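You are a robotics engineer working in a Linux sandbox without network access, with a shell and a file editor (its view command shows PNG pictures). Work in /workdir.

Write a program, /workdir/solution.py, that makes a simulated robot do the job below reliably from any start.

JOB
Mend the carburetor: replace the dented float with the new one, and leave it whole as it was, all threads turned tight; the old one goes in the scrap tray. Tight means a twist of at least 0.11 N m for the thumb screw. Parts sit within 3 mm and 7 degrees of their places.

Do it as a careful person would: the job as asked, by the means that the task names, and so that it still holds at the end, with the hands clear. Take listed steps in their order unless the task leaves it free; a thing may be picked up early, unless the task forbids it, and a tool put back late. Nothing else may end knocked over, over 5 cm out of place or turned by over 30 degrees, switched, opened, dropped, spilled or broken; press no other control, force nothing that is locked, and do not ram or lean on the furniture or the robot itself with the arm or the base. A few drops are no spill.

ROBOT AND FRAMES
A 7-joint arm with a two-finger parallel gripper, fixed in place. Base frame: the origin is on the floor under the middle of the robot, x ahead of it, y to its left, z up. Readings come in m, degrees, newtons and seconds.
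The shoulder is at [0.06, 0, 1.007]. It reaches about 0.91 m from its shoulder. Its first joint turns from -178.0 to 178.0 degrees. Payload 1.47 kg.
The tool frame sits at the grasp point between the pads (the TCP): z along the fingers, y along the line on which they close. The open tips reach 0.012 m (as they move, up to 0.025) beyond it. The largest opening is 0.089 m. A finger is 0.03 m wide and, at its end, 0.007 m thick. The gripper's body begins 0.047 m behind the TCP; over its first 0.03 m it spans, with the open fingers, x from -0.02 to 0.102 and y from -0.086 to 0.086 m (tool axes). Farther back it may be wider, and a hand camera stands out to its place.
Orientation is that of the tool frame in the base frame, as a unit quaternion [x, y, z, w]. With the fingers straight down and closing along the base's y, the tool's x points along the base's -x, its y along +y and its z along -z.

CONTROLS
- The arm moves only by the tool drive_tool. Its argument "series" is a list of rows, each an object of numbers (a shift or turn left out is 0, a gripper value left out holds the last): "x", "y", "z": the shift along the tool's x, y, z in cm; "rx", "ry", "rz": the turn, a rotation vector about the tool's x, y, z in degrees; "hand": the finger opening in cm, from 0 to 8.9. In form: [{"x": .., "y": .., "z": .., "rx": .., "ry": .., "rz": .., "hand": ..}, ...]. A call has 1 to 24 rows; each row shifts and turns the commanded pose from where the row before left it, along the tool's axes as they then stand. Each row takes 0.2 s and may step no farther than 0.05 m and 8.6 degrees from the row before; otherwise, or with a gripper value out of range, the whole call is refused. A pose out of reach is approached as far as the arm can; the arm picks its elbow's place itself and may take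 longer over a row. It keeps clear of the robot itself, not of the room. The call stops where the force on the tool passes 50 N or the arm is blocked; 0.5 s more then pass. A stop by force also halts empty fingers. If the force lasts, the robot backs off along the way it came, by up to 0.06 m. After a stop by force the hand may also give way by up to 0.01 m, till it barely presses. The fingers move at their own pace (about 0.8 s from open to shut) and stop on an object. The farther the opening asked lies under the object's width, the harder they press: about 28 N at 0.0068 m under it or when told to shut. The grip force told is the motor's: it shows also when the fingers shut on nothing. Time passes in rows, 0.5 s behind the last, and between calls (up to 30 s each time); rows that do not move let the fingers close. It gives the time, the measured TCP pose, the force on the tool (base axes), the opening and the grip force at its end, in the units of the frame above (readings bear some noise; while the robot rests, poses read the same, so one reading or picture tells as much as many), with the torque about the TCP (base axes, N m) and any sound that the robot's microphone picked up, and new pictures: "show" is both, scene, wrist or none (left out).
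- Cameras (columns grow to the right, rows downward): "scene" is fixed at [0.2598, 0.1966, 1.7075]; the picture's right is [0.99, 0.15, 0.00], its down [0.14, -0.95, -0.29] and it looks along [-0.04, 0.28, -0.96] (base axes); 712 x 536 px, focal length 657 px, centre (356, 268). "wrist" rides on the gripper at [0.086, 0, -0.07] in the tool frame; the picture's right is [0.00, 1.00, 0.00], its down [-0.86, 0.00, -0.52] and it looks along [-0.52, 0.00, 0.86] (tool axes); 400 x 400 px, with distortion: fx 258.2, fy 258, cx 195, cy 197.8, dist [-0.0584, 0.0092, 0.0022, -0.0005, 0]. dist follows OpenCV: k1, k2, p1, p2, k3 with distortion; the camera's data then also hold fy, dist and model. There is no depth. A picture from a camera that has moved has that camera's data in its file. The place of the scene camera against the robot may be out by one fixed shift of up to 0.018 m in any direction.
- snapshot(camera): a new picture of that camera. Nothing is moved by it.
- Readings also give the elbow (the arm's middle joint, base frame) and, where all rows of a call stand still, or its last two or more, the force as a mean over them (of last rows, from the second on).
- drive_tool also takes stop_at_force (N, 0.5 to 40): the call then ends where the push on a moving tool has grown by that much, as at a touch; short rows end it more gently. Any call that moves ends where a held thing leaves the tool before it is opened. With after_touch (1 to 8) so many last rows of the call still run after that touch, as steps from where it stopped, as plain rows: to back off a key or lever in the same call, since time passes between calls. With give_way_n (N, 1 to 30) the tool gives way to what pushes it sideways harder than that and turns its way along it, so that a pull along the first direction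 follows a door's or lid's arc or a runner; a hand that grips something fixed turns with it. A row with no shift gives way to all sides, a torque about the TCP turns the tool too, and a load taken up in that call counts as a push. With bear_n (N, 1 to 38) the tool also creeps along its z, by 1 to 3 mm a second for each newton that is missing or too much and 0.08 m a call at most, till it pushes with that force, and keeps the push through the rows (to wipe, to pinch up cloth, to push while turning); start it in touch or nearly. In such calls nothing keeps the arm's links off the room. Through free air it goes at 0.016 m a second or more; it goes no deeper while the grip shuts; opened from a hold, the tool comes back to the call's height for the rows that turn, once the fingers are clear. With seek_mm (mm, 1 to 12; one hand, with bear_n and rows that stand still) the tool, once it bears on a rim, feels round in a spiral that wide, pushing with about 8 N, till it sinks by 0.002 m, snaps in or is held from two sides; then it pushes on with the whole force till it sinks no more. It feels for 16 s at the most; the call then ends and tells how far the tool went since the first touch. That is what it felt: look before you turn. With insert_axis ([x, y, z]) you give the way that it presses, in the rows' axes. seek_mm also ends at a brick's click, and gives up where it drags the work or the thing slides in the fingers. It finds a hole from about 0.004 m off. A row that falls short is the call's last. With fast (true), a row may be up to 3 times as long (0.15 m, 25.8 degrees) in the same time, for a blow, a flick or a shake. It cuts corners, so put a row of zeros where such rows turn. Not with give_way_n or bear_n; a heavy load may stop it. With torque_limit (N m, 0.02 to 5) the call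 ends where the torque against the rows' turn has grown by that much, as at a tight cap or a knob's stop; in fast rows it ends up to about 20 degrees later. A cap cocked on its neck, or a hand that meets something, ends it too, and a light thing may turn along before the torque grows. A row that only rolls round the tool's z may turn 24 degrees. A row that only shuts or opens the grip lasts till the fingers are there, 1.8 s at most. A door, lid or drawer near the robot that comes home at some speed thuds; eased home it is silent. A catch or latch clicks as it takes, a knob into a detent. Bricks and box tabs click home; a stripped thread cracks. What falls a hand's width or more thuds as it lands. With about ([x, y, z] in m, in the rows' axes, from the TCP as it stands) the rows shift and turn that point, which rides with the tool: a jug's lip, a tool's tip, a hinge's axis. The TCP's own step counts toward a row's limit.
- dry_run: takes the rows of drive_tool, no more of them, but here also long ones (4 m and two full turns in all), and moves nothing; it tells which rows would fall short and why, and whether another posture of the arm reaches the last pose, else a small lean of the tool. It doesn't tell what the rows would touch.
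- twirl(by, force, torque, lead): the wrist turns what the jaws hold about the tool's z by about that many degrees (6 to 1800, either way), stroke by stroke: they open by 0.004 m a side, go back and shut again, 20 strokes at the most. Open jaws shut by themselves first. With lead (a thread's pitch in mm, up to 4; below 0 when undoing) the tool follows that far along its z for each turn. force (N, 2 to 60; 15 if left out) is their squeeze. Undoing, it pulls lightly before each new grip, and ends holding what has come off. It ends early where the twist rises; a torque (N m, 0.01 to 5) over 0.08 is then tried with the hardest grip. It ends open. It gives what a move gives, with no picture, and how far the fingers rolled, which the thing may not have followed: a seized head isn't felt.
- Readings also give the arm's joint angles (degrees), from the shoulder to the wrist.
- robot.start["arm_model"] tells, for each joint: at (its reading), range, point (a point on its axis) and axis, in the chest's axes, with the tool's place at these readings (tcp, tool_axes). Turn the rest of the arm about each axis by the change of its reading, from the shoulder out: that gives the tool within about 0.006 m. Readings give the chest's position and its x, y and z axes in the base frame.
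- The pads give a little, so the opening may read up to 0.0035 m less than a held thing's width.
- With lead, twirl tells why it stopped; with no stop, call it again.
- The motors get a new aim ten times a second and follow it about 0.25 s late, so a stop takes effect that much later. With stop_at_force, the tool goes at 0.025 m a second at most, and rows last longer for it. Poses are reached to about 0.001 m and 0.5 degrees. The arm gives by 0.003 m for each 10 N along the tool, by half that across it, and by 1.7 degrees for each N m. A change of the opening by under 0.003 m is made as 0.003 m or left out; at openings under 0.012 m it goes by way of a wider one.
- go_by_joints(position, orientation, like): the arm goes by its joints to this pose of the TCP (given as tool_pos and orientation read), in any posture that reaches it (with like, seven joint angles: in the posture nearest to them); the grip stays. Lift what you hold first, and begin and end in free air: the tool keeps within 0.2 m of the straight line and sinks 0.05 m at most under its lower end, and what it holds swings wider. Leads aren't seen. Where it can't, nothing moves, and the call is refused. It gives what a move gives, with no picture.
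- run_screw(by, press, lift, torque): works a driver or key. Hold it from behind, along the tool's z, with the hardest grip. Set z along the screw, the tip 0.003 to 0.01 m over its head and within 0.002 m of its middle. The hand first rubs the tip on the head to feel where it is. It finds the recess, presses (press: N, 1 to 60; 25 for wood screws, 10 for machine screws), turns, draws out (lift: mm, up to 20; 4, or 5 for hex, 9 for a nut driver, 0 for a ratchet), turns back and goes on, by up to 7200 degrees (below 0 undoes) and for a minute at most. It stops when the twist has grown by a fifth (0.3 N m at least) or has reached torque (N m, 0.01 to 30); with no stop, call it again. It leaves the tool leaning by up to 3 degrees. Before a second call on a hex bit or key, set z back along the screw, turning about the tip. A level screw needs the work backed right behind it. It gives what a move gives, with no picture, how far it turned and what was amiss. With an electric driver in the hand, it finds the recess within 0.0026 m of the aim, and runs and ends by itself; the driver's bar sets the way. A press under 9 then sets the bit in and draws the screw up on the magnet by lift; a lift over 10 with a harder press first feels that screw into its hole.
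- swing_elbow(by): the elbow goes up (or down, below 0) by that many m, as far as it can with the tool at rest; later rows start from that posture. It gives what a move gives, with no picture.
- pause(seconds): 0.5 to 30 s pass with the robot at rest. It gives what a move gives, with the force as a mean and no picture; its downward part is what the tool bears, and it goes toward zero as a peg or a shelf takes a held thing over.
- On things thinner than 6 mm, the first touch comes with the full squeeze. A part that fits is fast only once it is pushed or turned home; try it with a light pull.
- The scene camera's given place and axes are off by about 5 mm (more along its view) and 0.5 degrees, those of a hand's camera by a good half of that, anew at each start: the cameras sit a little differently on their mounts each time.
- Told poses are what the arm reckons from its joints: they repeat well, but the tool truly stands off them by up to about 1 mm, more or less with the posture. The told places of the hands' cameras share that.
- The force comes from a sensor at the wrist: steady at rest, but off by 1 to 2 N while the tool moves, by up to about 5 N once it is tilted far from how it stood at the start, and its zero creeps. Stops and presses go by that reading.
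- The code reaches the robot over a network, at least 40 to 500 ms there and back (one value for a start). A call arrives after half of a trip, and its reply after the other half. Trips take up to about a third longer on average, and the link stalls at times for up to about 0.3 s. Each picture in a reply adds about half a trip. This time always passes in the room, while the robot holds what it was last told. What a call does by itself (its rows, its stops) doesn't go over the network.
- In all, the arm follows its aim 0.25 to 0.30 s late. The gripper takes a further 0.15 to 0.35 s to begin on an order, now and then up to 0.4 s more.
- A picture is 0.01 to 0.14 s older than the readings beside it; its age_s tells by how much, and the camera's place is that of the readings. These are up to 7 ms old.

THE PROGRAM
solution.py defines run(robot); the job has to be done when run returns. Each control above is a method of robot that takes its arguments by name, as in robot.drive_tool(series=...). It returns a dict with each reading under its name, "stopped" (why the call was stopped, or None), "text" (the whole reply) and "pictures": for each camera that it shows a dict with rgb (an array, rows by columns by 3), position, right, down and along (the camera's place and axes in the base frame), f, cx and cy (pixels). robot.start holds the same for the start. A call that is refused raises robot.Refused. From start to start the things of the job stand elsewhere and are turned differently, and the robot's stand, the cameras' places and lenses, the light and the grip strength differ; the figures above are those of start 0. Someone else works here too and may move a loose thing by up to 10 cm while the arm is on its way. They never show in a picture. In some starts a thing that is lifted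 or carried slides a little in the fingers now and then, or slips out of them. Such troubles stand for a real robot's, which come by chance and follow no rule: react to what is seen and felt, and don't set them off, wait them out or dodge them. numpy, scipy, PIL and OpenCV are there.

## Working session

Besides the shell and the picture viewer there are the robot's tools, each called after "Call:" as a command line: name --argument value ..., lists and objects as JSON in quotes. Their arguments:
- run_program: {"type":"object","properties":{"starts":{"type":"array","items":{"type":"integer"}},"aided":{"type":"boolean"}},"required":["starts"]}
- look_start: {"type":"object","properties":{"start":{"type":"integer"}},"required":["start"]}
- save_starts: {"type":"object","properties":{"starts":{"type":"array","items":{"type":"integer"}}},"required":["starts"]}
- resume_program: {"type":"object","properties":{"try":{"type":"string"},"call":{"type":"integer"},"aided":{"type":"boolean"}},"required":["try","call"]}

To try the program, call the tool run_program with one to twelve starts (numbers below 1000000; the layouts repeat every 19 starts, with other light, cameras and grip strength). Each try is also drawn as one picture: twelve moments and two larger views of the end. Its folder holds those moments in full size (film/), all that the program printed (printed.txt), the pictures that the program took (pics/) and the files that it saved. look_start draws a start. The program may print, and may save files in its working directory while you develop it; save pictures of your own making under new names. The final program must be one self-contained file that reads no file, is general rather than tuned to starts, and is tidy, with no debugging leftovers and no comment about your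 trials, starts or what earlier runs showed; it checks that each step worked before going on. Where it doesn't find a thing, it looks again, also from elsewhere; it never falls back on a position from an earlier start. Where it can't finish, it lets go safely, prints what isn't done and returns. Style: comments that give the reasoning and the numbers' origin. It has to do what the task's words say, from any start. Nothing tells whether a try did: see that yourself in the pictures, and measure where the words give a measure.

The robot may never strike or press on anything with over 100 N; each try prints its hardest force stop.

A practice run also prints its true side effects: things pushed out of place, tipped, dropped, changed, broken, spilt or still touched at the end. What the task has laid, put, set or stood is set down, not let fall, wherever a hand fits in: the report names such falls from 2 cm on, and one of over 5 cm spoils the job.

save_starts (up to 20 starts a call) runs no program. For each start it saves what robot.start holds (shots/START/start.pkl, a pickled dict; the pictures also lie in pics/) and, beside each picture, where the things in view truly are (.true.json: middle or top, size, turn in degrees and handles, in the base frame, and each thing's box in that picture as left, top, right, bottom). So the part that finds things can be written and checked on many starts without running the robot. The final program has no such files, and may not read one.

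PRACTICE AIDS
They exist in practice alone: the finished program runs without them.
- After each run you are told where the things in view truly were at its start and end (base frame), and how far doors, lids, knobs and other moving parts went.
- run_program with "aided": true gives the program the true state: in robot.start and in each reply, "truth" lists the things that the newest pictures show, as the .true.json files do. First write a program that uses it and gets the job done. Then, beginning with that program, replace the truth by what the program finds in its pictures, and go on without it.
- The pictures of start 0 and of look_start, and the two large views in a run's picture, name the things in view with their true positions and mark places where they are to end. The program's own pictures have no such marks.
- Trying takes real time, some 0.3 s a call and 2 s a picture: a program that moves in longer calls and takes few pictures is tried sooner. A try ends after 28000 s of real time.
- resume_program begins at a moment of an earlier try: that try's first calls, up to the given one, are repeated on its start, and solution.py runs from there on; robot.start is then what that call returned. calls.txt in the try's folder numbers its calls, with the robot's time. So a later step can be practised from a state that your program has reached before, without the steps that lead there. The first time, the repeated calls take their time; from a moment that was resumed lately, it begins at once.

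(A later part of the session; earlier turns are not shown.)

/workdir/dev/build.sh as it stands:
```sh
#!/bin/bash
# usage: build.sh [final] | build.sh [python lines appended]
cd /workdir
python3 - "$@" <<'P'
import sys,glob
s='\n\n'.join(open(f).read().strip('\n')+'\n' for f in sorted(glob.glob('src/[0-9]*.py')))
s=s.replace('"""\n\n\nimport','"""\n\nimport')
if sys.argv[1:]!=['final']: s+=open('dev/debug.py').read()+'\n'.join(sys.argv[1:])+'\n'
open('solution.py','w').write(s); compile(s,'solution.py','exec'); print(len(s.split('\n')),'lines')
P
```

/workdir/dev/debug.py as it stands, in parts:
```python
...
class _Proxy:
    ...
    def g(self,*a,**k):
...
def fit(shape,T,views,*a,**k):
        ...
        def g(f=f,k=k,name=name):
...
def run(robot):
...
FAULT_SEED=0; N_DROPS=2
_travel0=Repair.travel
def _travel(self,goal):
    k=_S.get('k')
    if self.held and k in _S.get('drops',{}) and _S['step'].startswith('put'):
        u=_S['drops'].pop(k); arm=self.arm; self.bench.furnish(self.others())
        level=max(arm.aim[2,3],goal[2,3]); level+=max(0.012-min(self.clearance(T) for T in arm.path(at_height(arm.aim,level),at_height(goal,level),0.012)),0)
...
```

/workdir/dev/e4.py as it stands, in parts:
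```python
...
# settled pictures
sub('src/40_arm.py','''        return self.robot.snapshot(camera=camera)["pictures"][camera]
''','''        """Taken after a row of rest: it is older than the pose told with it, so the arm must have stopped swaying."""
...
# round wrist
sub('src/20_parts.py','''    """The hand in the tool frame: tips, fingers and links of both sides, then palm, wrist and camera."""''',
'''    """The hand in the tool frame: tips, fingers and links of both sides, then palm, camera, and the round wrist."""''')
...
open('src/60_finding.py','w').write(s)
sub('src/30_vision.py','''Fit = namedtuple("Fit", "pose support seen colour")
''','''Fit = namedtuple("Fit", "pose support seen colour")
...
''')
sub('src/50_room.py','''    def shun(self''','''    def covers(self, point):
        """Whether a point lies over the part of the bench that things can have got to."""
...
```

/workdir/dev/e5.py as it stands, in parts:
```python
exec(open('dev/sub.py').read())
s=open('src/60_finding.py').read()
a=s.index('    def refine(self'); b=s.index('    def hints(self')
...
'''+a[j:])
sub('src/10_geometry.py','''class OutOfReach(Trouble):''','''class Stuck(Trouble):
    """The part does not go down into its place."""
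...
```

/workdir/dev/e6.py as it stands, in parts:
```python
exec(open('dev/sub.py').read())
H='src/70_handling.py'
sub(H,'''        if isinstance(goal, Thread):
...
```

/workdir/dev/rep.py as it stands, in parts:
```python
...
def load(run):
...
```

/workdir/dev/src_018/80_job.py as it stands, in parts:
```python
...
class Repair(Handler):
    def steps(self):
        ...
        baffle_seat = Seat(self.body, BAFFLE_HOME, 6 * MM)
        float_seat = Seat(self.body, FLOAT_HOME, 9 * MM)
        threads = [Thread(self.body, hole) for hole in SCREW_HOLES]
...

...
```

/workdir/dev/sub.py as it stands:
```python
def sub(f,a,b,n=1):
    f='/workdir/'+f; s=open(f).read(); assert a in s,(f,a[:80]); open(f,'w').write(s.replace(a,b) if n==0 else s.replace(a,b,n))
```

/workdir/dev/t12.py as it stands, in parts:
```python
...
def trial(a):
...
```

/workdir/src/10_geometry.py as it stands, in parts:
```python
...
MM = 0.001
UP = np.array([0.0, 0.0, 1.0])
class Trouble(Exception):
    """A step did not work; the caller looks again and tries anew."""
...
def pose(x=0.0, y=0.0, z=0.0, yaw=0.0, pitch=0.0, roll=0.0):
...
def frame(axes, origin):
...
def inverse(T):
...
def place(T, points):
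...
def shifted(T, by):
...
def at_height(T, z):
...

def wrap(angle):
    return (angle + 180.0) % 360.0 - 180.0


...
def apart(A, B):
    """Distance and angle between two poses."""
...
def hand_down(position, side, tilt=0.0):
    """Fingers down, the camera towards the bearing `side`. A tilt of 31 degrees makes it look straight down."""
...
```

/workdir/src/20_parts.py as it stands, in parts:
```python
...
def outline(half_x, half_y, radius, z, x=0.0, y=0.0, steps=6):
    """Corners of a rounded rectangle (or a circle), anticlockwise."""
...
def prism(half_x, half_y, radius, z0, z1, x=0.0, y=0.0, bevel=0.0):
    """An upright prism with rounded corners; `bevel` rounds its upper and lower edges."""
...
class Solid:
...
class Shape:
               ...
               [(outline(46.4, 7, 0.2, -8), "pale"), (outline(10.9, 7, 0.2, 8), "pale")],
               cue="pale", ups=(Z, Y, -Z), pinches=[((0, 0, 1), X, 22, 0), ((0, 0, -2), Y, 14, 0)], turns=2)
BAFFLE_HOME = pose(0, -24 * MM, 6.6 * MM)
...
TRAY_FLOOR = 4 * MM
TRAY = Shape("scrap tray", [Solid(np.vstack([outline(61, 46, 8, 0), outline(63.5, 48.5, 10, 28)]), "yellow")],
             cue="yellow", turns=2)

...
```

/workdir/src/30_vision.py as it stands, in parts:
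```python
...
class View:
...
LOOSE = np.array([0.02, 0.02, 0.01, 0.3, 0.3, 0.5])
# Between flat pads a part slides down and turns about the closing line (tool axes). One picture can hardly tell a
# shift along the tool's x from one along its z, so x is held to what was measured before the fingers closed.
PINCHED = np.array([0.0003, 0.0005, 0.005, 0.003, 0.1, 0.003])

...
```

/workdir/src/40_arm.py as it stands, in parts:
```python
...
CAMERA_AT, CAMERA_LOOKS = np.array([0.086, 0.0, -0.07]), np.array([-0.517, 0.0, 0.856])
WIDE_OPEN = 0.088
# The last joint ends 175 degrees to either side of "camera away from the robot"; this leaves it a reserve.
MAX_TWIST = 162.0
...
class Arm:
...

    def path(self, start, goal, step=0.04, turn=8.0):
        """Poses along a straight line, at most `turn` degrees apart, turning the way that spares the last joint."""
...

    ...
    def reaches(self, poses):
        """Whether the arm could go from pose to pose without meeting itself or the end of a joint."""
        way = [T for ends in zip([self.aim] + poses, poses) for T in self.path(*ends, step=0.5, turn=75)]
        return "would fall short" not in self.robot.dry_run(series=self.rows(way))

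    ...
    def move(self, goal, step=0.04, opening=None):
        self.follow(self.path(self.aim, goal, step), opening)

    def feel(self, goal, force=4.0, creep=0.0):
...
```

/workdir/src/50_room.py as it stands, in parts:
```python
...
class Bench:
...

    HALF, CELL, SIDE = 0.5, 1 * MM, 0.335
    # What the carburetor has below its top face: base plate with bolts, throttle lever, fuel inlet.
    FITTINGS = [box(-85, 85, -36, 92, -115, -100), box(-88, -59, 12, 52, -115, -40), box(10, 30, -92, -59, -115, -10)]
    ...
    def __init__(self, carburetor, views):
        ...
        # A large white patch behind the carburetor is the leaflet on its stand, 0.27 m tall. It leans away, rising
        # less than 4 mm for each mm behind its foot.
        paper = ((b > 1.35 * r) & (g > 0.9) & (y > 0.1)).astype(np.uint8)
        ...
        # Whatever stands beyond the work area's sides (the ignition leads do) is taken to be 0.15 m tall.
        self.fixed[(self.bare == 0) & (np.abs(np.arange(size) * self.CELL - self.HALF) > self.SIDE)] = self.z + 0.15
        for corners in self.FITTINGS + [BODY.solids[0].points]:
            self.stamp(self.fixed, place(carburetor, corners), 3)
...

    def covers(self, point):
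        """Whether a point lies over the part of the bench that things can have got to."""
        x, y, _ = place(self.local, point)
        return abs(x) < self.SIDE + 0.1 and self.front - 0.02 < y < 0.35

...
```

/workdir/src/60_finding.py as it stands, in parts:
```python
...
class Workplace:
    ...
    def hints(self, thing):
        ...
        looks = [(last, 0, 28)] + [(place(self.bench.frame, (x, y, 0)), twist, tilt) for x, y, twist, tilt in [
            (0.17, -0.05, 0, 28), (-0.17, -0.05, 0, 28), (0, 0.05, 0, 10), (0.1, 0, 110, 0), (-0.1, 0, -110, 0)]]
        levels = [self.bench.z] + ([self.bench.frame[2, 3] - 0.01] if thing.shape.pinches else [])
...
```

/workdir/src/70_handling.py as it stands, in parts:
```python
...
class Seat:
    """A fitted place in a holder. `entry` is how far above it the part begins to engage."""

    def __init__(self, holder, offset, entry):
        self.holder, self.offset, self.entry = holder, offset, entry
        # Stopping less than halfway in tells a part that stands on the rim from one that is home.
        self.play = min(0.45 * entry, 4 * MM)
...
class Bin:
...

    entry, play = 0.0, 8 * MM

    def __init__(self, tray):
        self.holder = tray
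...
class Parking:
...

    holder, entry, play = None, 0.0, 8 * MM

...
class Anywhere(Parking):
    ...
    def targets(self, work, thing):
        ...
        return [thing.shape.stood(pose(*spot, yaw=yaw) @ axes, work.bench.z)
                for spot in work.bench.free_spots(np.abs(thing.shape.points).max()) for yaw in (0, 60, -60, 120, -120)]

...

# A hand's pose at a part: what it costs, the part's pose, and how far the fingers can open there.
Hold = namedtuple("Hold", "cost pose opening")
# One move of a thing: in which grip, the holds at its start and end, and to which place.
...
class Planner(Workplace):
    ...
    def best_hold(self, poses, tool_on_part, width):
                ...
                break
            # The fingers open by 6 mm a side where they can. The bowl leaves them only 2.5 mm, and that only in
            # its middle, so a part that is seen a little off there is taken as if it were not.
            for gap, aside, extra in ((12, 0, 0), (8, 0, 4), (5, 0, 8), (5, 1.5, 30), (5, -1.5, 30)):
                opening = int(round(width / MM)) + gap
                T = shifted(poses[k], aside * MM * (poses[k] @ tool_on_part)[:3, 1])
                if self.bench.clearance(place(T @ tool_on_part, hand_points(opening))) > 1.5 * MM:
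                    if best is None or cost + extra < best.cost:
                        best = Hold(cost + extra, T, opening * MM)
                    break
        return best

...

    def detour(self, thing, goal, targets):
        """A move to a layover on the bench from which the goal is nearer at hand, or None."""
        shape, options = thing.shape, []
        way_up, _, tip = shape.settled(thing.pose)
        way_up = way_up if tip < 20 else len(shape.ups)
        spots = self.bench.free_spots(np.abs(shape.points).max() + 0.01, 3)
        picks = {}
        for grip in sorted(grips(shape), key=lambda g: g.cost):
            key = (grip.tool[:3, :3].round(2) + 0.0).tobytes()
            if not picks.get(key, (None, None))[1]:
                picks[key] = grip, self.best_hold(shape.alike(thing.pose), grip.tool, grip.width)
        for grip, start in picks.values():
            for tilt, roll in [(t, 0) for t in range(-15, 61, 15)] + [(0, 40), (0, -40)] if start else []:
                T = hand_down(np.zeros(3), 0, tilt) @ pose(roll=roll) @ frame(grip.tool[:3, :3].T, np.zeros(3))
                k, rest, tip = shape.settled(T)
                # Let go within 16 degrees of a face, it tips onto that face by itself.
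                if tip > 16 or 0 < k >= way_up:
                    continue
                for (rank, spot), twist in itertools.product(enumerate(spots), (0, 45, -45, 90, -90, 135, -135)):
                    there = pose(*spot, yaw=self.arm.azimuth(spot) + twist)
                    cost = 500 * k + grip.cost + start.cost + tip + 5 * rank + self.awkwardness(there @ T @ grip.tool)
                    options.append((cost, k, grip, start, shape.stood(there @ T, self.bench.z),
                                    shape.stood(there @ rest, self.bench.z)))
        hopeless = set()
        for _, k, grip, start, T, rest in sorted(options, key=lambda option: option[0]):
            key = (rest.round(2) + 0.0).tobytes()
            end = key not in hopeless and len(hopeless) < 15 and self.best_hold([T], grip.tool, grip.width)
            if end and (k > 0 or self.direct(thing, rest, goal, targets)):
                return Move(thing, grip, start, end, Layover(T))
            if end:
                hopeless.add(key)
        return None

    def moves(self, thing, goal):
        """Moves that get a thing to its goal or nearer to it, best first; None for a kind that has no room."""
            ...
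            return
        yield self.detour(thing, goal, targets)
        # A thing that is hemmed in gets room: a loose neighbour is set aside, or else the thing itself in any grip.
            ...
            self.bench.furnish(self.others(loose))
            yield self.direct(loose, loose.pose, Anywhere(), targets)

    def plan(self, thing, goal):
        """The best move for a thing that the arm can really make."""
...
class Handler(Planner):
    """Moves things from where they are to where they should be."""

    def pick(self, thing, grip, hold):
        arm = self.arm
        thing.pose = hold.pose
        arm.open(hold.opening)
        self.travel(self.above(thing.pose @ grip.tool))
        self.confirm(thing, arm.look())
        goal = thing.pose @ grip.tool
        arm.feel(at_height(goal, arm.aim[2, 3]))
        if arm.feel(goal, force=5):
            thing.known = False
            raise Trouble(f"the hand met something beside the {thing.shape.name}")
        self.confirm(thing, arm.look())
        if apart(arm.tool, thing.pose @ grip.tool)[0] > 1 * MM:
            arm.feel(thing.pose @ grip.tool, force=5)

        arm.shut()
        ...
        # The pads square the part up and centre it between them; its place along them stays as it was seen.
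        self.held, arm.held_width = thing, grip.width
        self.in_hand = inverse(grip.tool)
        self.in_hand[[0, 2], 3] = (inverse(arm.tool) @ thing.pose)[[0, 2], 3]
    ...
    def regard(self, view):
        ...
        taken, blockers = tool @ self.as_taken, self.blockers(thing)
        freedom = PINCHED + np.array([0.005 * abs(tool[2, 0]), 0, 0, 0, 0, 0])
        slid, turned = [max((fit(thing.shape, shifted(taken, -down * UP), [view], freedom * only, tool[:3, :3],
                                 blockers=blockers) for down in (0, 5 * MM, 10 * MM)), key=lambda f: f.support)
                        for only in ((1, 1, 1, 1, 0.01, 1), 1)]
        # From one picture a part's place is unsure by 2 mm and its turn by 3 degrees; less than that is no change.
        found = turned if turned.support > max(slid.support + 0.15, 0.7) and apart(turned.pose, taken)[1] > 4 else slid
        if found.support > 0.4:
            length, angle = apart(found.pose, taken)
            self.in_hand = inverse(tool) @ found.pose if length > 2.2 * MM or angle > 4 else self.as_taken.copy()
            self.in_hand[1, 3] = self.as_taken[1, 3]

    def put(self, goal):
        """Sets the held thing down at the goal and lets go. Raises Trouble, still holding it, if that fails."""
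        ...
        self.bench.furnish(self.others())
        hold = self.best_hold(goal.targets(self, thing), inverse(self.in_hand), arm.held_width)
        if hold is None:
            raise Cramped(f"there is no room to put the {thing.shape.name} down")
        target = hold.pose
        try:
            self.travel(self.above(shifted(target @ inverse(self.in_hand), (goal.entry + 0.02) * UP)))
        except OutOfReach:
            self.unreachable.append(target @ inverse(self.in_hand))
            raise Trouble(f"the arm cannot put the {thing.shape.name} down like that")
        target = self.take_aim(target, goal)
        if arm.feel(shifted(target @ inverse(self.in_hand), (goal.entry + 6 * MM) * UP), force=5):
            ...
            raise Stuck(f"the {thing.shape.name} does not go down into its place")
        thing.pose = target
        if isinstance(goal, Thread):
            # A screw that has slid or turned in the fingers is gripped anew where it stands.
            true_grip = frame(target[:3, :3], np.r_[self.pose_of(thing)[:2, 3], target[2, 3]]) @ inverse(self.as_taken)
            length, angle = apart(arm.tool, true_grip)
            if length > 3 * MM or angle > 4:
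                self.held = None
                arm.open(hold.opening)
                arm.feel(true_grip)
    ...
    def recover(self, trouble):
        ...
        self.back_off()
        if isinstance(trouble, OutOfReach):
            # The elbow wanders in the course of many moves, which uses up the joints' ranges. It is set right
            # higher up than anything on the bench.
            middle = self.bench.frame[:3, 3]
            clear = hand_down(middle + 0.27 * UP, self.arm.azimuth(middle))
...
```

```bash
cd /workdir && cp -r src dev/src_021 && cat > /tmp/e1.py <<'P'
exec(open('dev/sub.py').read())
# ---- A elbow
sub('src/40_arm.py','''    def path(self, start, goal''','''    def elbow_aside(self):
        """How far the elbow stands off the upright plane through shoulder and wrist."""
        wrist, elbow = place(self.tool, (0, 0, -WRIST_BACK)) - self.shoulder, self.reply["elbow"] - self.shoulder
        return abs(np.cross(wrist, elbow)[2]) / self.wrist_radius(self.tool)

    def path(self, start, goal''')
sub('src/40_arm.py','''        way = [T for ends in zip([self.aim] + poses, poses) for T in self.path(*ends, step=0.5, turn=75)]
''','''        if max(np.linalg.norm(T[:3, 3] - self.shoulder) for T in poses) > REACH:
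            return False
        way = [T for ends in zip([self.aim] + poses, poses) for T in self.path(*ends, step=0.5, turn=75)]
''')
sub('src/40_arm.py','''WIDE_OPEN = 0.088
''','''WIDE_OPEN, REACH = 0.088, 0.91
''')
sub('src/40_arm.py','''        self.follow(self.path(self.aim, goal, step), opening)
''','''        """Moves through free air. Left to itself the elbow wanders aside, towards the wall, so it is kept up."""
        poses = self.path(self.aim, goal, step)
        for first in range(0, len(poses), 12):
            self.follow(poses[first:first + 12], opening)
            if self.elbow_aside() > 0.07:
                with suppress(self.robot.Refused):
                    self.note(self.robot.swing_elbow(by=0.3), self.aim)
''')
sub('src/70_handling.py','''        if isinstance(trouble, OutOfReach):
            # The elbow wanders in the course of many moves, which uses up the joints' ranges. It is set right
            # higher up than anything on the bench.
''','''        wound_up = abs(self.arm.reply["joint angles"][2]) > 25 or self.arm.elbow_aside() > 0.04
        if isinstance(trouble, OutOfReach) and wound_up:
            # The posture drifts in the course of many moves, which uses up the joints' ranges. It is set right
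            # higher up than anything on the bench.
''')
# ---- B wall
sub('src/50_room.py','''    HALF, CELL, SIDE = 0.5, 1 * MM, 0.335
''','''    # The work area reaches SIDE to either side. On the left the bench ends at a wall, which has the bench's colour.
    HALF, CELL, SIDE, WALL = 0.5, 1 * MM, 0.335, -0.405
''')
sub('src/50_room.py','''        self.fixed[(self.bare == 0) & (np.abs(np.arange(size) * self.CELL - self.HALF) > self.SIDE)] = self.z + 0.15
''','''        across = np.arange(size) * self.CELL - self.HALF
        self.fixed[(self.bare == 0) & (np.abs(across) > self.SIDE)] = self.z + 0.15
        self.fixed[:, across < self.WALL] = self.z + 2.0
''')
sub('src/50_room.py','return abs(x) < self.SIDE + 0.1 and self.front','return self.WALL < x < self.HALF and self.front')
# ---- C tray
sub('src/20_parts.py','''TRAY = Shape("scrap tray", [Solid(np.vstack([outline(61, 46, 8, 0), outline(63.5, 48.5, 10, 28)]), "yellow")],
             cue="yellow", turns=2)''','''TRAY = Shape("scrap tray", [Solid(prism(64.5, 49.5, 9, 0, 26.5), "any")], cue="yellow", turns=2)''')
sub('src/20_parts.py','pinches=[((0, 0, 1), X, 22, 0), ((0, 0, -2), Y, 14, 0)]','pinches=[((0, 0, 2), X, 22, 0), ((0, 0, -2), Y, 14, 0)]')
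# ---- D slack / aside
sub('src/70_handling.py','''    """A fitted place in a holder. `entry` is how far above it the part begins to engage."""

    def __init__(self, holder, offset, entry):
        self.holder, self.offset, self.entry = holder, offset, entry
''','''    """A fitted place in a holder. The part begins to engage `entry` above it, and can slide in it along `slack`."""

    def __init__(self, holder, offset, entry, slack=None):
        self.holder, self.offset, self.entry, self.slack = holder, offset, entry, slack
''')
sub('src/80_job.py','float_seat = Seat(self.body, FLOAT_HOME, 9 * MM)','float_seat = Seat(self.body, FLOAT_HOME, 9 * MM, slack=X)')
sub('src/70_handling.py','''# A hand's pose at a part: what it costs, the part's pose, and how far the fingers can open there.
Hold = namedtuple("Hold", "cost pose opening")''','''# A hand at a part: what it costs, the part's pose, how far the fingers can open, how far they must keep aside.
Hold = namedtuple("Hold", "cost pose opening aside")''')
sub('src/70_handling.py','''            # The fingers open by 6 mm a side where they can. The bowl leaves them only 2.5 mm, and that only in
            # its middle, so a part that is seen a little off there is taken as if it were not.
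            for gap, aside, extra in ((12, 0, 0), (8, 0, 4), (5, 0, 8), (5, 1.5, 30), (5, -1.5, 30)):
                opening = int(round(width / MM)) + gap
                T = shifted(poses[k], aside * MM * (poses[k] @ tool_on_part)[:3, 1])
                if self.bench.clearance(place(T @ tool_on_part, hand_points(opening))) > 1.5 * MM:
                    if best is None or cost + extra < best.cost:
                        best = Hold(cost + extra, T, opening * MM)
                    break
''','''            # The fingers open by 6 mm a side where they can. The bowl leaves them only 2.5 mm, and that only in
            # its middle; from there they push a part that lies a little off into line.
            for gap, aside in [(12, 0), (8, 0), (5, 0)] + [(5, aside) for aside in (1.5, -1.5, 3, -3)]:
                opening, extra = int(round(width / MM)) + gap, 12 - gap + 15 * abs(aside)
                tool = poses[k] @ tool_on_part @ frame(np.eye(3), aside * MM * Y)
                if self.bench.clearance(place(tool, hand_points(opening))) > 1.5 * MM:
                    if best is None or cost + extra < best.cost:
                        best = Hold(cost + extra, poses[k], opening * MM, aside * MM)
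                    break
''')
sub('src/70_handling.py','''        arm = self.arm
        thing.pose = hold.pose
        arm.open(hold.opening)
        self.travel(self.above(thing.pose @ grip.tool))
        self.confirm(thing, arm.look())
        goal = thing.pose @ grip.tool
        arm.feel(at_height(goal, arm.aim[2, 3]))
        if arm.feel(goal, force=5):
            thing.known = False
            raise Trouble(f"the hand met something beside the {thing.shape.name}")
        self.confirm(thing, arm.look())
        if apart(arm.tool, thing.pose @ grip.tool)[0] > 1 * MM:
            arm.feel(thing.pose @ grip.tool, force=5)
''','''        arm, around = self.arm, grip.tool @ pose(y=hold.aside)
        thing.pose = hold.pose
        arm.open(hold.opening)
        self.travel(self.above(thing.pose @ around))
        self.confirm(thing, arm.look())
        goal = thing.pose @ around
        arm.feel(at_height(goal, arm.aim[2, 3]))
        if arm.feel(goal, force=5):
            # A touch just short of the goal is what the thing lies on.
            if arm.tool[2, 3] > goal[2, 3] + 2.5 * MM:
                thing.known = False
                raise Trouble(f"the hand met something beside the {thing.shape.name}")
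            arm.feel(shifted(arm.aim, 0.5 * MM * UP), force=14)
        self.confirm(thing, arm.look())
        goal = at_height(thing.pose @ around, arm.aim[2, 3])
        if apart(arm.tool, goal)[0] > 1 * MM:
            arm.feel(goal, force=5)
''')
sub('src/70_handling.py','''        self.held, arm.held_width = thing, grip.width
''','''        self.held, self.grip, arm.held_width = thing, grip, grip.width
''')
sub('src/70_handling.py','''    """Moves things from where they are to where they should be."""
''','''    """Moves things from where they are to where they should be."""

    def __init__(self, arm):
        super().__init__(arm)
        # The grip on the held thing, and its pose in the tool frame before any sliding.
        self.grip, self.as_taken = None, None
''')
# ---- H
sub('src/70_handling.py','''        freedom = PINCHED + np.array([0.005 * abs(tool[2, 0]), 0, 0, 0, 0, 0])
        slid, turned = [max((fit(thing.shape, shifted(taken, -down * UP), [view], freedom * only, tool[:3, :3],
                                 blockers=blockers) for down in (0, 5 * MM, 10 * MM)), key=lambda f: f.support)
                        for only in ((1, 1, 1, 1, 0.01, 1), 1)]
        # From one picture a part's place is unsure by 2 mm and its turn by 3 degrees; less than that is no change.
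        found = turned if turned.support > max(slid.support + 0.15, 0.7) and apart(turned.pose, taken)[1] > 4 else slid
        if found.support > 0.4:
            length, angle = apart(found.pose, taken)
            self.in_hand = inverse(tool) @ found.pose if length > 2.2 * MM or angle > 4 else self.as_taken.copy()
''','''        level = unit(np.cross(UP, tool[:3, 1]))
        axes = np.column_stack([level, tool[:3, 1], np.cross(level, tool[:3, 1])])
        slid, turned = [max((fit(thing.shape, shifted(taken, down * axes[:, 2]), [view], PINCHED * only, axes,
                                 blockers=blockers) for down in (0, 5 * MM, 10 * MM)), key=lambda f: f.support)
                        for only in ((1, 1, 1, 1, 0.01, 1), 1)]
        # One picture leaves a part's place unsure by 2 mm, by more along the sight line, and its turn by 3 degrees.
        found = turned if turned.support > max(slid.support + 0.15, 0.7) and apart(turned.pose, taken)[1] > 4 else slid
        if found.support > 0.4:
            length, angle = apart(found.pose, taken)
            across = np.linalg.norm(np.cross((found.pose - taken)[:3, 3], unit(taken[:3, 3] - view.eye)))
            changed = length > 2.2 * MM and across > 1.3 * MM or angle > 4
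            self.in_hand = inverse(tool) @ found.pose if changed else self.as_taken.copy()
''')
sub('src/30_vision.py','''# Between flat pads a part slides down and turns about the closing line (tool axes). One picture can hardly tell a
# shift along the tool's x from one along its z, so x is held to what was measured before the fingers closed.
''','''# Between flat pads a part slides down (z) and turns about the closing line (y). One picture can hardly tell a
# level shift (x) from a slide, so that is held to what was measured before the fingers closed.
''')
sub('src/10_geometry.py','''def wrap(angle):''','''def unit(vector):
    return vector / np.linalg.norm(vector)


def wrap(angle):''')
sub('src/70_handling.py','''        hold = self.best_hold(goal.targets(self, thing), inverse(self.in_hand), arm.held_width)
        if hold is None:
''','''        # The planned grip had room. If a millimetre's difference seems to take that away, touch will tell.
        targets, width = goal.targets(self, thing), self.grip.width
        hold = self.best_hold(targets, inverse(self.in_hand), width) or self.best_hold(targets, self.grip.tool, width)
        if hold is None:
''')
sub('src/70_handling.py','''            self.travel(self.above(shifted(target @ inverse(self.in_hand), (goal.entry + 0.02) * UP)))
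        except OutOfReach:
            self.unreachable.append(target @ inverse(self.in_hand))
            raise Trouble(f"the arm cannot put the {thing.shape.name} down like that")
''','''            self.carry(self.above(shifted(target @ inverse(self.in_hand), (goal.entry + 0.02) * UP)))
        except OutOfReach:
            self.unreachable.append(target @ inverse(self.in_hand))
            raise
''')
sub('src/70_handling.py','''    def put(self, goal):''','''    def carry(self, goal):
        """Travels with the held thing. No screw is taken over the throat, since none could be got out of it."""
        bench, way = self.bench, self.arm.path(self.arm.aim, goal, 0.01)
        points = place(bench.local, [T[:3, 3] for T in way])
        if self.held.shape is SCREW and (np.abs(points[:, :2] - (0, 0.03)) < (0.06, 0.04)).all(axis=1).any():
            level = max(way[0][2, 3], goal[2, 3])
            for x, y, _ in points[[0, -1]]:
                if y > -0.02:
                    corner = place(bench.frame, (np.copysign(0.13, x), -0.05, 0))
                    with suppress(OutOfReach):
                        self.travel(self.above(at_height(frame(way[len(way) // 2][:3, :3], corner), level)))
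        self.travel(goal)

    def put(self, goal):''')
sub('src/70_handling.py','''        thing.pose = target
        if isinstance(goal, Thread):''','''        thing.pose = target
        if goal.slack is not None:
            # Feeling for the seat may have pushed it along its slack.
            along = target[:3, :3] @ goal.slack
            off = along @ (target - self.pose_of(thing))[:3, 3]
            if abs(off) > 1 * MM:
                arm.feel(shifted(arm.aim, off * along + 0.5 * MM * UP), force=8)
        if isinstance(goal, Thread):''')
# ---- I
sub('src/70_handling.py','''    entry, play = 0.0, 8 * MM

    def __init__(self, tray)''','''    # Whatever stops it lower than the rim (22 mm over the floor) is inside the tray.
    entry, play, slack = 0.0, 18 * MM, None

    def __init__(self, tray)''')
sub('src/70_handling.py','holder, entry, play = None, 0.0, 8 * MM','holder, entry, play, slack = None, 0.0, 12 * MM, None')
# ---- F
sub('src/70_handling.py','''        picks = {}
        for grip in sorted(grips(shape), key=lambda g: g.cost):
            key = (grip.tool[:3, :3].round(2) + 0.0).tobytes()
            if not picks.get(key, (None, None))[1]:
                picks[key] = grip, self.best_hold(shape.alike(thing.pose), grip.tool, grip.width)
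        for grip, start in picks.values():
            for tilt, roll in [(t, 0) for t in range(-15, 61, 15)] + [(0, 40), (0, -40)] if start else []:
                T = hand_down(np.zeros(3), 0, tilt) @ pose(roll=roll) @ frame(grip.tool[:3, :3].T, np.zeros(3))
                k, rest, tip = shape.settled(T)
                # Let go within 16 degrees of a face, it tips onto that face by itself.
                if tip > 16 or 0 < k >= way_up:
                    continue
                for (rank, spot), twist in itertools.product(enumerate(spots), (0, 45, -45, 90, -90, 135, -135)):
                    there = pose(*spot, yaw=self.arm.azimuth(spot) + twist)
                    cost = 500 * k + grip.cost + start.cost + tip + 5 * rank + self.awkwardness(there @ T @ grip.tool)
                    options.append((cost, k, grip, start, shape.stood(there @ T, self.bench.z),
                                    shape.stood(there @ rest, self.bench.z)))
        hopeless = set()
        for _, k, grip, start, T, rest in sorted(options, key=lambda option: option[0]):
            key = (rest.round(2) + 0.0).tobytes()
            end = key not in hopeless and len(hopeless) < 15 and self.best_hold([T], grip.tool, grip.width)
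            if end and (k > 0 or self.direct(thing, rest, goal, targets)):
                return Move(thing, grip, start, end, Layover(T))
            if end:
                hopeless.add(key)
        return None
''','''        # The grips that can take it as it lies, gathered by the way the hand is turned on it.
        picks = {}
        for grip in sorted(grips(shape), key=lambda g: g.cost):
            start = self.best_hold(shape.alike(thing.pose), grip.tool, grip.width)
            if start:
                picks.setdefault(rounded(grip.tool[:3, :3]), []).append((grip, start))
        for group in picks.values():
            grip, start = group[0]
            for tilt, roll in [(t, 0) for t in range(-15, 61, 15)] + [(0, 40), (0, -40)]:
                T = hand_down(np.zeros(3), 0, tilt) @ pose(roll=roll) @ frame(grip.tool[:3, :3].T, np.zeros(3))
                k, rest, tip = shape.settled(T)
                # Let go, it tips onto its broadest face from 45 degrees, and onto a narrow one from about 25.
                if tip > (16 if k else 31) or 0 < k >= way_up:
                    continue
                for (rank, spot), twist in itertools.product(enumerate(spots), (0, 45, -45, 90, -90, 135, -135)):
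                    there = pose(*spot, yaw=self.arm.azimuth(spot) + twist)
                    cost = grip.cost + start.cost + self.awkwardness(there @ T @ grip.tool) + 2 * tip + 5 * rank
                    options.append((500 * k + cost, k, group, shape.stood(there @ T, self.bench.z),
                                    shape.stood(there @ rest, self.bench.z)))
        hopeless = set()
        for _, k, group, T, rest in sorted(options, key=lambda option: option[0]):
            for grip, start in group if rounded(rest) not in hopeless and len(hopeless) < 15 else []:
                end = self.best_hold([T], grip.tool, grip.width)
                if end and (k > 0 or self.direct(thing, rest, goal, targets)):
                    return Move(thing, grip, start, end, Layover(T))
                if end:
                    hopeless.add(rounded(rest))
                    break
        return None
''')
sub('src/10_geometry.py','''def wrap(angle):''','''def rounded(matrix):
    """A key under which nearly equal matrices meet."""
    return tuple(np.round(100 * matrix).astype(int).flat)


def wrap(angle):''')
sub('src/70_handling.py','''            yield self.direct(loose, loose.pose, Anywhere(), targets)
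''','''            move = self.direct(loose, loose.pose, Anywhere(), targets)
            yield move and move._replace(goal=Layover(move.end.pose))
''')
# ---- G
sub('src/60_finding.py','''(0.1, 0, 110, 0), (-0.1, 0, -110, 0)]]''','''(0.1, 0, 110, 0), (-0.1, 0, -110, 0),
            (0.35, 0.05, 0, 28), (-0.3, 0.05, 0, 28)]]''')
# injector
sub('dev/debug.py',"_travel0=Repair.travel\ndef _travel(self,goal):\n    k=_S.get('k')\n    if self.held and k in _S.get('drops',{}) and _S['step'].startswith('put'):\n        u=_S['drops'].pop(k);",
"_travel0=Repair.travel\ndef _travel(self,goal):\n    k=_S.get('k')\n    if self.held and k in _S.get('drops',{}) and _S['step'].startswith('put') and not (self.held.shape is SCREW and abs(abs(place(self.bench.local,goal[:3,3])[0])-.13)<1e-4 and int(_S['drops'][k]*1000)%2):\n        u=_S['drops'].pop(k);")
P
python3 /tmp/e1.py && dev/build.sh && cat dev/off.py | head -20; grep -n "slope\|4 \* self.CELL \* np" src/50_room.py
```

```text
2074 lines
import sys,glob,pickle; sys.path.insert(0,'dev')
exec(''.join(open(f).read() for f in sorted(glob.glob('src/[0-8]*.py'))))
from mont import mont
np.set_printoptions(precision=2,suppress=True,linewidth=200)
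def shots(run): return pickle.load(open(f'runs/{run}/shots.pkl','rb'))
def views(S,c,wood=None):
    fix=frame(turn_matrix(c[3:6]),c[:3]); wood=bench_colour([s['pic'] for s in S]) if wood is None else wood
    mount=np.mean([inverse(frame(s['R'],s['p']))@camera_pose(s['pic']) for s in S],0); u,_,vt=np.linalg.svd(mount[:3,:3]); mount[:3,:3]=u@vt
    return [View(s['pic'],wood,camera_pose(s['pic'])@fix,camera_pose(s['pic'])@inverse(mount),s['w']) for s in S]
def desc(T,C=np.eye(4)):
    T=inverse(C)@T; return np.r_[T[:3,3]*1000,Rotation.from_matrix(T[:3,:3]).as_euler('ZYX',degrees=True)]
def draw(v,items,size=480,margin=12,whole=False):
    E=[e for sh,T in items for e in visible_edges(sh,T,v,())[0]]
    uv=np.vstack([v.project(e[0]) for e in E]) if E and not whole else np.array([[12,12],[388,388.]])
    c=(uv.min(0)+uv.max(0))/2; h=max((uv.max(0)-uv.min(0)).max()/2+margin,20); k=size/(2*h)
    M=np.array([[k,0,size/2-k*c[0]],[0,k,size/2-k*c[1]]])
    im=cv2.warpAffine(v.rgb,M,(size,size),flags=cv2.INTER_CUBIC); im=(255*(im/255.)**.7).astype(np.uint8)
    for P,n,cue in E:
        px=v.project(P); off,good=find_edges(v,cue,px,n,2.5)
        for p,o,g in zip(px,off,good):
115:        np.minimum(self.fixed, self.z + 4 * self.CELL * np.cumsum(self.fixed > self.z + 0.1, axis=0), out=self.fixed)
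```

```bash
cd /workdir && ls; python3 - <<'P'
import json,glob
for f in sorted(glob.glob('shots/*/pics/*scene*.true.json')+glob.glob('shots/*/*scene*.true.json'))[:3]:
    d=json.load(open(f)); d=d['things'] if isinstance(d,dict) else d
    for x in d:
        if 'leaf' in x['name'] or 'stand' in x['name'] or 'lead' in x['name'] or 'body' in x['name']: print(f[6:9],{k:v for k,v in x.items() if k!='box'})
    print([x['name'] for x in d])
P
```

```text
dev
pics
runs
shots
solution.py
src
start0
v
['new float', 'air horn', 'thumb screw', 'thumb screw', 'scrap']
1/p {'name': 'leaflet', 'centre': [0.765, -0.072, 0.853], 'size': [0.42, 0.193, 0.265], 'yaw': -87.0, 'tilt': 0, 'foot_top_z': [0.72, 0.985]}
['new float', 'air horn', 'thumb screw', 'thumb screw', 'scrap', 'screw block', 'scrap tray', 'leaflet']
10/ {'name': 'lead boot', 'centre': [0.482, -0.24, 0.865], 'size': [0.018, 0.018, 0.052], 'yaw': -90.0, 'tilt': 0, 'foot_top_z': [0.839, 0.891]}
10/ {'name': 'coil lead', 'centre': [0.492, -0.174, 0.816], 'corners': [[0.392, -0.145, 0.728], [0.481, -0.241, 0.897], [0.526, -0.166, 0.82], [0.392, -0.145, 0.728]], 'top_z': 0.927}
10/ {'name': 'lead boot', 'centre': [0.368, -0.145, 0.729], 'size': [0.018, 0.018, 0.052], 'yaw': -91.0, 'tilt': 92, 'foot_top_z': [0.716, 0.742]}
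['new float', 'air horn', 'thumb screw', 'thumb screw', 'scrap', 'lead boot', 'coil lead', 'lead boot', 'screw block']
```

View /workdir/start0/pics/000_scene.png

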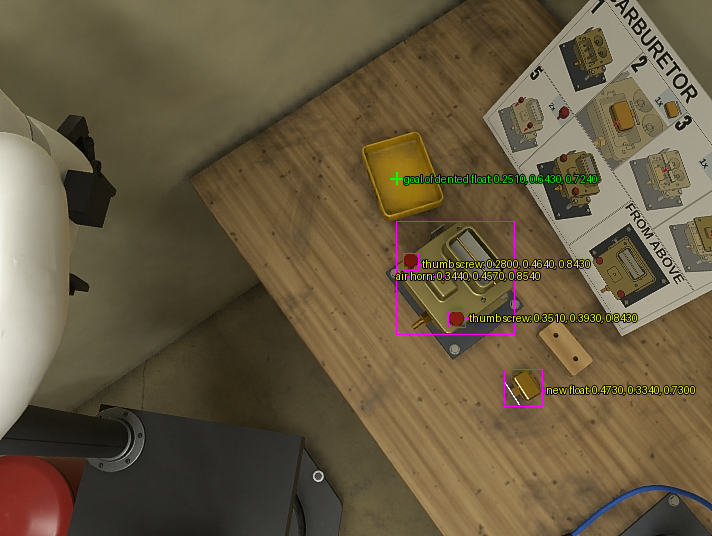

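```bash
cd /workdir && python3 - <<'P'
exec(open('dev/sub.py').read())
sub('src/50_room.py','less than 4 mm for each mm','less than 2 mm for each mm')
sub('src/50_room.py','self.z + 4 * self.CELL * np.cumsum','self.z + 2 * self.CELL * np.cumsum')
P
ls runs | tail -14; (OMP_NUM_THREADS=1 timeout 560 python3 -u dev/t12.py 021_start38 7 baffle 40) 2>&1 | tail -12 | cut -c1-250
```

```text
021_start38
021_start39
021_start40
021_start41
021_start42
021_start43
021_start44
021_start45
021_start46
021_start47
021_start48
021_start49
022_start39
022_start41
([237, -125, -108, -18, 0, 90], [0.0, 1.0, 0.0], ['Lay0/0', 'Lay0/0', 'Lay0/0', 'Lay0/0', 'Lay0/0', 'Lay0/0', 'Lay0/0', 'Lay0/0', 'FAIL'], 2)
([35, 133, -107, 29, 0, 180], [-0.0, -0.0, -1.0], ['Lay14/15', 'Lay0/0', 'Lay0/0', 'Lay0/0', 'Lay0/0', 'Lay0/0', 'Lay0/0', 'Lay0/0', 'FAIL'], 4)
([-2, -141, -108, 125, 0, 90], [0.0, 1.0, 0.0], ['Lay15/15', 'Lay0/0', 'Lay0/0', 'Lay0/0', 'Lay0/0', 'Lay0/0', 'Lay0/0', 'Lay0/0', 'FAIL'], 1)
([177, 51, -108, 148, 0, 90], [0.0, 1.0, 0.0], ['FAIL'], 0)
([-56, -132, -108, 116, 0, 90], [0.0, 1.0, 0.0], ['Lay15/15', 'Lay0/0', 'Lay0/0', 'Lay0/0', 'Lay0/0', 'Lay0/0', 'Lay0/0', 'Lay0/0', 'FAIL'], 1)
([196, 26, -107, 67, 0, 180], [-0.0, -0.0, -1.0], ['Lay0/0', 'Lay0/0', 'Lay0/0', 'Lay0/0', 'Lay0/0', 'Lay0/0', 'Lay0/0', 'Lay0/0', 'FAIL'], 3)
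([247, 130, -108, -118, 0, 90], [0.0, 1.0, 0.0], ['Lay0/0', 'Lay0/0', 'Lay0/0', 'Lay0/0', 'Lay0/0', 'Lay0/0', 'Lay0/0', 'Lay0/0', 'FAIL'], 1)
([11, 120, -108, -19, 0, 90], [0.0, 1.0, 0.0], ['FAIL'], 0)
([23, -128, -108, 26, 0, 90], [0.0, 1.0, 0.0], ['FAIL'], 0)
([-76, -157, -108, 6, 0, 90], [0.0, 1.0, 0.0], ['Lay0/59', 'Sea0/0'], 1)
([237, -125, -108, -18, 0, 90], [0.0, 1.0, 0.0], ['Lay0/0', 'Lay0/0', 'Lay0/0', 'Lay0/0', 'Lay0/0', 'Lay0/0', 'Lay0/0', 'Lay0/0', 'FAIL'], 2)
([135, -112, -108, 20, 0, 90], [0.0, 1.0, 0.0], ['Lay0/59', 'Sea0/0'], 0)
```

```bash
cd /workdir && cat > /tmp/e2.py <<'P'
exec(open('dev/sub.py').read())
sub('src/70_handling.py','''    def detour(self, thing, goal, targets):
        """A move to a layover on the bench from which the goal is nearer at hand, or None."""
        shape, options = thing.shape, []
        way_up, _, tip = shape.settled(thing.pose)
''','''    def detour(self, thing, lying, goal, targets):
        """A move from the pose `lying` to a layover on the bench from which the goal is nearer at hand, or None."""
        shape, options = thing.shape, []
        way_up, _, tip = shape.settled(lying)
''')
sub('src/70_handling.py','start = self.best_hold(shape.alike(thing.pose), grip.tool, grip.width)','start = self.best_hold(shape.alike(lying), grip.tool, grip.width)')
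s=open('src/70_handling.py').read()
a=s.index("        yield self.detour(thing, goal, targets)"); b=s.index("    def plan(self")
s=s[:a]+'''        yield self.detour(thing, thing.pose, goal, targets)
        # A thing that is hemmed in or lies the wrong way round is set aside, in any grip, to where it is handier.
        for T in self.elsewhere(thing):
            move, rest = self.direct(thing, thing.pose, Layover(T), [T]), thing.shape.settled(T)[1]
            rest = thing.shape.stood(rest, self.bench.z)
            if move and (self.direct(thing, rest, goal, targets) or self.detour(thing, rest, goal, targets)):
                yield move
        # Failing that, a loose neighbour makes room.
        for other in self.neighbours(thing):
            if other.shape.pinches:
                move = self.direct(other, other.pose, None, self.elsewhere(other))
                yield move and move._replace(goal=Layover(move.end.pose))

    def elsewhere(self, thing):
        """Poses for a thing in other places. The map is left without the thing, for planning its move."""
        self.bench.furnish(self.others())
        poses = Anywhere().targets(self, thing)
        self.bench.furnish(self.others(thing))
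        return poses

'''+s[b:]
open('src/70_handling.py','w').write(s)
sub('src/70_handling.py','for yaw in (0, 60, -60, 120, -120)]','for yaw in range(0, 360, 60)]')
sub('src/20_parts.py','''               cue="pale", ups=(Z, Y, -Z), pinches=[((0, 0, 2), X, 22, 0), ((0, 0, -2), Y, 14, 0)], turns=2)''','''               cue="pale", ups=(Z, Y, -Z), turns=2,
               pinches=[((0, 0, 2), X, 22, 0), ((0, 0, -2), Y, 14, 0), ((0, 0, -2), Z, 20, 20)])''')
P
python3 /tmp/e2.py;  (OMP_NUM_THREADS=1 timeout 560 python3 -u dev/t12.py 021_start38 7 baffle 40) 2>&1 | tail -16 | cut -c1-250
```

```text
[('Lay Sea', 17), ('Sea', 12), ('Lay Lay Sea', 6), ('FAI', 5)] cpu max 38
([35, 133, -107, 29, 0, 180], [-0.0, -0.0, -1.0], ['FAIL'], 38)
([177, 51, -108, 148, 0, 90], [0.0, 1.0, 0.0], ['FAIL'], 19)
([196, 26, -107, 67, 0, 180], [-0.0, -0.0, -1.0], ['FAIL'], 27)
([11, 120, -108, -19, 0, 90], [0.0, 1.0, 0.0], ['FAIL'], 20)
([23, -128, -108, 26, 0, 90], [0.0, 1.0, 0.0], ['FAIL'], 17)
([-76, -157, -108, 6, 0, 90], [0.0, 1.0, 0.0], ['Lay0/59', 'Sea0/0'], 2)
([237, -125, -108, -18, 0, 90], [0.0, 1.0, 0.0], ['Lay0/0', 'Lay0/59', 'Sea0/0'], 4)
([135, -112, -108, 20, 0, 90], [0.0, 1.0, 0.0], ['Lay0/59', 'Sea0/0'], 1)
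```

```bash
cd /workdir && (OMP_NUM_THREADS=1 timeout 280 python3 -u dev/t12.py 021_start38 1 screw 40) 2>&1 | tail -16 | cut -c1-250;  (OMP_NUM_THREADS=1 timeout 280 python3 -u dev/t12.py 021_start38 6 float 30) 2>&1 | tail -16 | cut -c1-250
```

```text
[('Sea', 11), ('Lay Lay Lay Sea', 9), ('Lay Sea', 4), ('Lay Lay Lay Lay Sea', 3), ('Lay Lay Sea', 2), ('FAI', 1)] cpu max 32
([-104, 87, -94, 54, 90, 0], [-1.0, -0.0, -0.0], ['FAIL'], 32)
([-76, -157, -105, 6, 0, 180], [-0.0, -0.0, -1.0], ['Lay30/59', 'Lay0/0', 'Lay29/59', 'Sea0/0'], 4)
([237, -125, -105, -18, 0, 180], [-0.0, -0.0, -1.0], ['Lay0/0', 'Lay30/59', 'Lay0/0', 'Lay29/59', 'Sea0/0'], 6)
([108, -39, -101, -132, 0, 90], [0.0, 1.0, 0.0], ['Lay0/0', 'Lay0/59', 'Sea0/0'], 3)
```

```bash
cd /workdir && cat > dev/t20.py <<'P'
import sys,cProfile,pstats
src=open('dev/t12.py').read().split("if __name__")[0]; A=sys.argv[1:]; exec(src)
cProfile.run("print(trial(('021_start38',int(A[0]),A[1],int(A[2]))))",'/tmp/p'); pstats.Stats('/tmp/p').sort_stats('cumtime').print_stats(14)
print(len(grips(SCREW)),len(grips(NEW_FLOAT)),len(grips(BAFFLE)),len(hand_points(32)))
P
OMP_NUM_THREADS=1 timeout 500 python3 dev/t20.py 1 screw 1 | grep -v "^$" | cut -c1-130 | tail -22
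```

```text
([242, -125, -105, -18, -90, 0], [1.0, 0.0, 0.0], ['Lay0/0', 'Sea60/30', 'Thr0/0'], 19)
Fri Jan  1 15:37:39 2027    /tmp/p
         7038634 function calls (7038488 primitive calls) in 19.047 seconds
   Ordered by: cumulative time
   List reduced from 264 to 14 due to restriction <14>
   ncalls  tottime  percall  cumtime  percall filename:lineno(function)
        1    0.000    0.000   19.048   19.048 {built-in method builtins.exec}
        1    0.001    0.001   19.048   19.048 <string>:1(<module>)
        1    0.001    0.001   19.047   19.047 <string>:5(trial)
        3    0.000    0.000   19.024    6.341 <string>:1559(plan)
        3    0.000    0.000   18.963    6.321 {built-in method builtins.next}
        9    0.003    0.000   18.963    2.107 <string>:1527(moves)
     3686    0.387    0.000   14.869    0.004 <string>:1449(best_hold)
        1    0.065    0.065   12.682   12.682 <string>:1491(detour)
    61330    3.001    0.000    9.721    0.000 <string>:1004(clearance)
        7    0.012    0.002    9.331    1.333 <string>:1466(direct)
   162025    6.627    0.000    6.667    0.000 <string>:64(place)
    61812    2.483    0.000    6.539    0.000 <string>:975(cells)
      370    0.038    0.000    1.644    0.004 <string>:217(settled)
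    76646    0.802    0.000    1.232    0.000 <string>:50(pose)
2160 2160 1602 7452
```

```bash
cd /workdir && cat > /tmp/e3.py <<'P'
exec(open('dev/sub.py').read())
sub('src/70_handling.py','''            for gap, aside in [(12, 0), (8, 0), (5, 0)] + [(5, aside) for aside in (1.5, -1.5, 3, -3)]:
                opening, extra = int(round(width / MM)) + gap, 12 - gap + 15 * abs(aside)
                tool = poses[k] @ tool_on_part @ frame(np.eye(3), aside * MM * Y)
                if self.bench.clearance(place(tool, hand_points(opening))) > 1.5 * MM:
''','''            in_bowl = np.abs(place(self.bench.local, poses[k][:3, 3])).max() < 0.05
            for gap, aside in [(12, 0), (8, 0), (5, 0)] + [(5, aside) for aside in (1.5, -1.5, 3, -3) if in_bowl]:
                opening, extra = int(round(width / MM)) + gap, 12 - gap + 15 * abs(aside)
                if self.bench.has_room(poses[k] @ tool_on_part @ frame(np.eye(3), aside * MM * Y), opening):
''')
sub('src/50_room.py','''    def covers(self, point):''','''    def has_room(self, tool, millimetres):
        """Whether the hand, opened that far, stands 1.5 mm clear. The bench alone is much quicker to test."""
        points = hand_points(millimetres)
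        return ((points @ tool[2, :3]).min() + tool[2, 3] > self.z + 1.5 * MM
                and self.clearance(place(tool, points)) > 1.5 * MM)

    def covers(self, point):''')
sub('src/70_handling.py','''                if end and (k > 0 or self.direct(thing, rest, goal, targets)):
''','''                if end and self.leads_on(thing, rest, goal, targets, k > 0):
''')
sub('src/70_handling.py','''            if move and (self.direct(thing, rest, goal, targets) or self.detour(thing, rest, goal, targets)):
''','''            if move and self.leads_on(thing, rest, goal, targets):
''')
sub('src/70_handling.py','''    def moves(self, thing, goal):''','''    def leads_on(self, thing, lying, goal, targets, by_detour=True):
        return self.direct(thing, lying, goal, targets) or by_detour and self.detour(thing, lying, goal, targets)

    def moves(self, thing, goal):''')
P
python3 /tmp/e3.py; (OMP_NUM_THREADS=1 timeout 330 python3 -u dev/t12.py 021_start38 1 screw 40) 2>&1 | tail -16 | cut -c1-250;  (OMP_NUM_THREADS=1 timeout 230 python3 -u dev/t12.py 021_start38 6 float 30) 2>&1 | tail -16 | cut -c1-250
```

```text
[('Lay Sea Thr', 24), ('Sea Thr', 14), ('Lay Lay Sea Thr', 1), ('FAI', 1)] cpu max 44
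([43, 107, -105, 145, -90, 0], [1.0, 0.0, 0.0], ['FAIL'], 37)
([-3, -157, -105, 6, -90, 0], [1.0, 0.0, 0.0], ['Sea59/30', 'Thr0/0'], 1)
([242, -125, -105, -18, -90, 0], [1.0, 0.0, 0.0], ['Lay0/0', 'Sea60/30', 'Thr0/0'], 5)
([162, -112, -105, 20, -90, 0], [1.0, 0.0, 0.0], ['Lay0/0', 'Sea60/30', 'Thr0/0'], 4)
[('Sea', 11), ('Lay Lay Sea', 10), ('Lay Lay Lay Sea', 4), ('Lay Sea', 4), ('FAI', 1)] cpu max 11
([-104, 87, -94, 54, 90, 0], [-1.0, -0.0, -0.0], ['FAIL'], 11)
([-76, -157, -105, 6, 0, 180], [-0.0, -0.0, -1.0], ['Lay30/59', 'Lay15/59', 'Sea0/0'], 3)
([237, -125, -105, -18, 0, 180], [-0.0, -0.0, -1.0], ['Lay0/0', 'Lay30/59', 'Lay15/59', 'Sea0/0'], 4)
([108, -39, -101, -132, 0, 90], [0.0, 1.0, 0.0], ['Lay0/0', 'Lay0/59', 'Sea0/0'], 1)
```

```bash
cd /workdir && dev/build.sh "DROPS=[1,2,3,4,5,6,7,8,9,10]" && awk 'length>120{print FILENAME": "FNR}' src/*.py
```

```text
2095 lines
src/30_vision.py: 22
src/70_handling.py: 448
```

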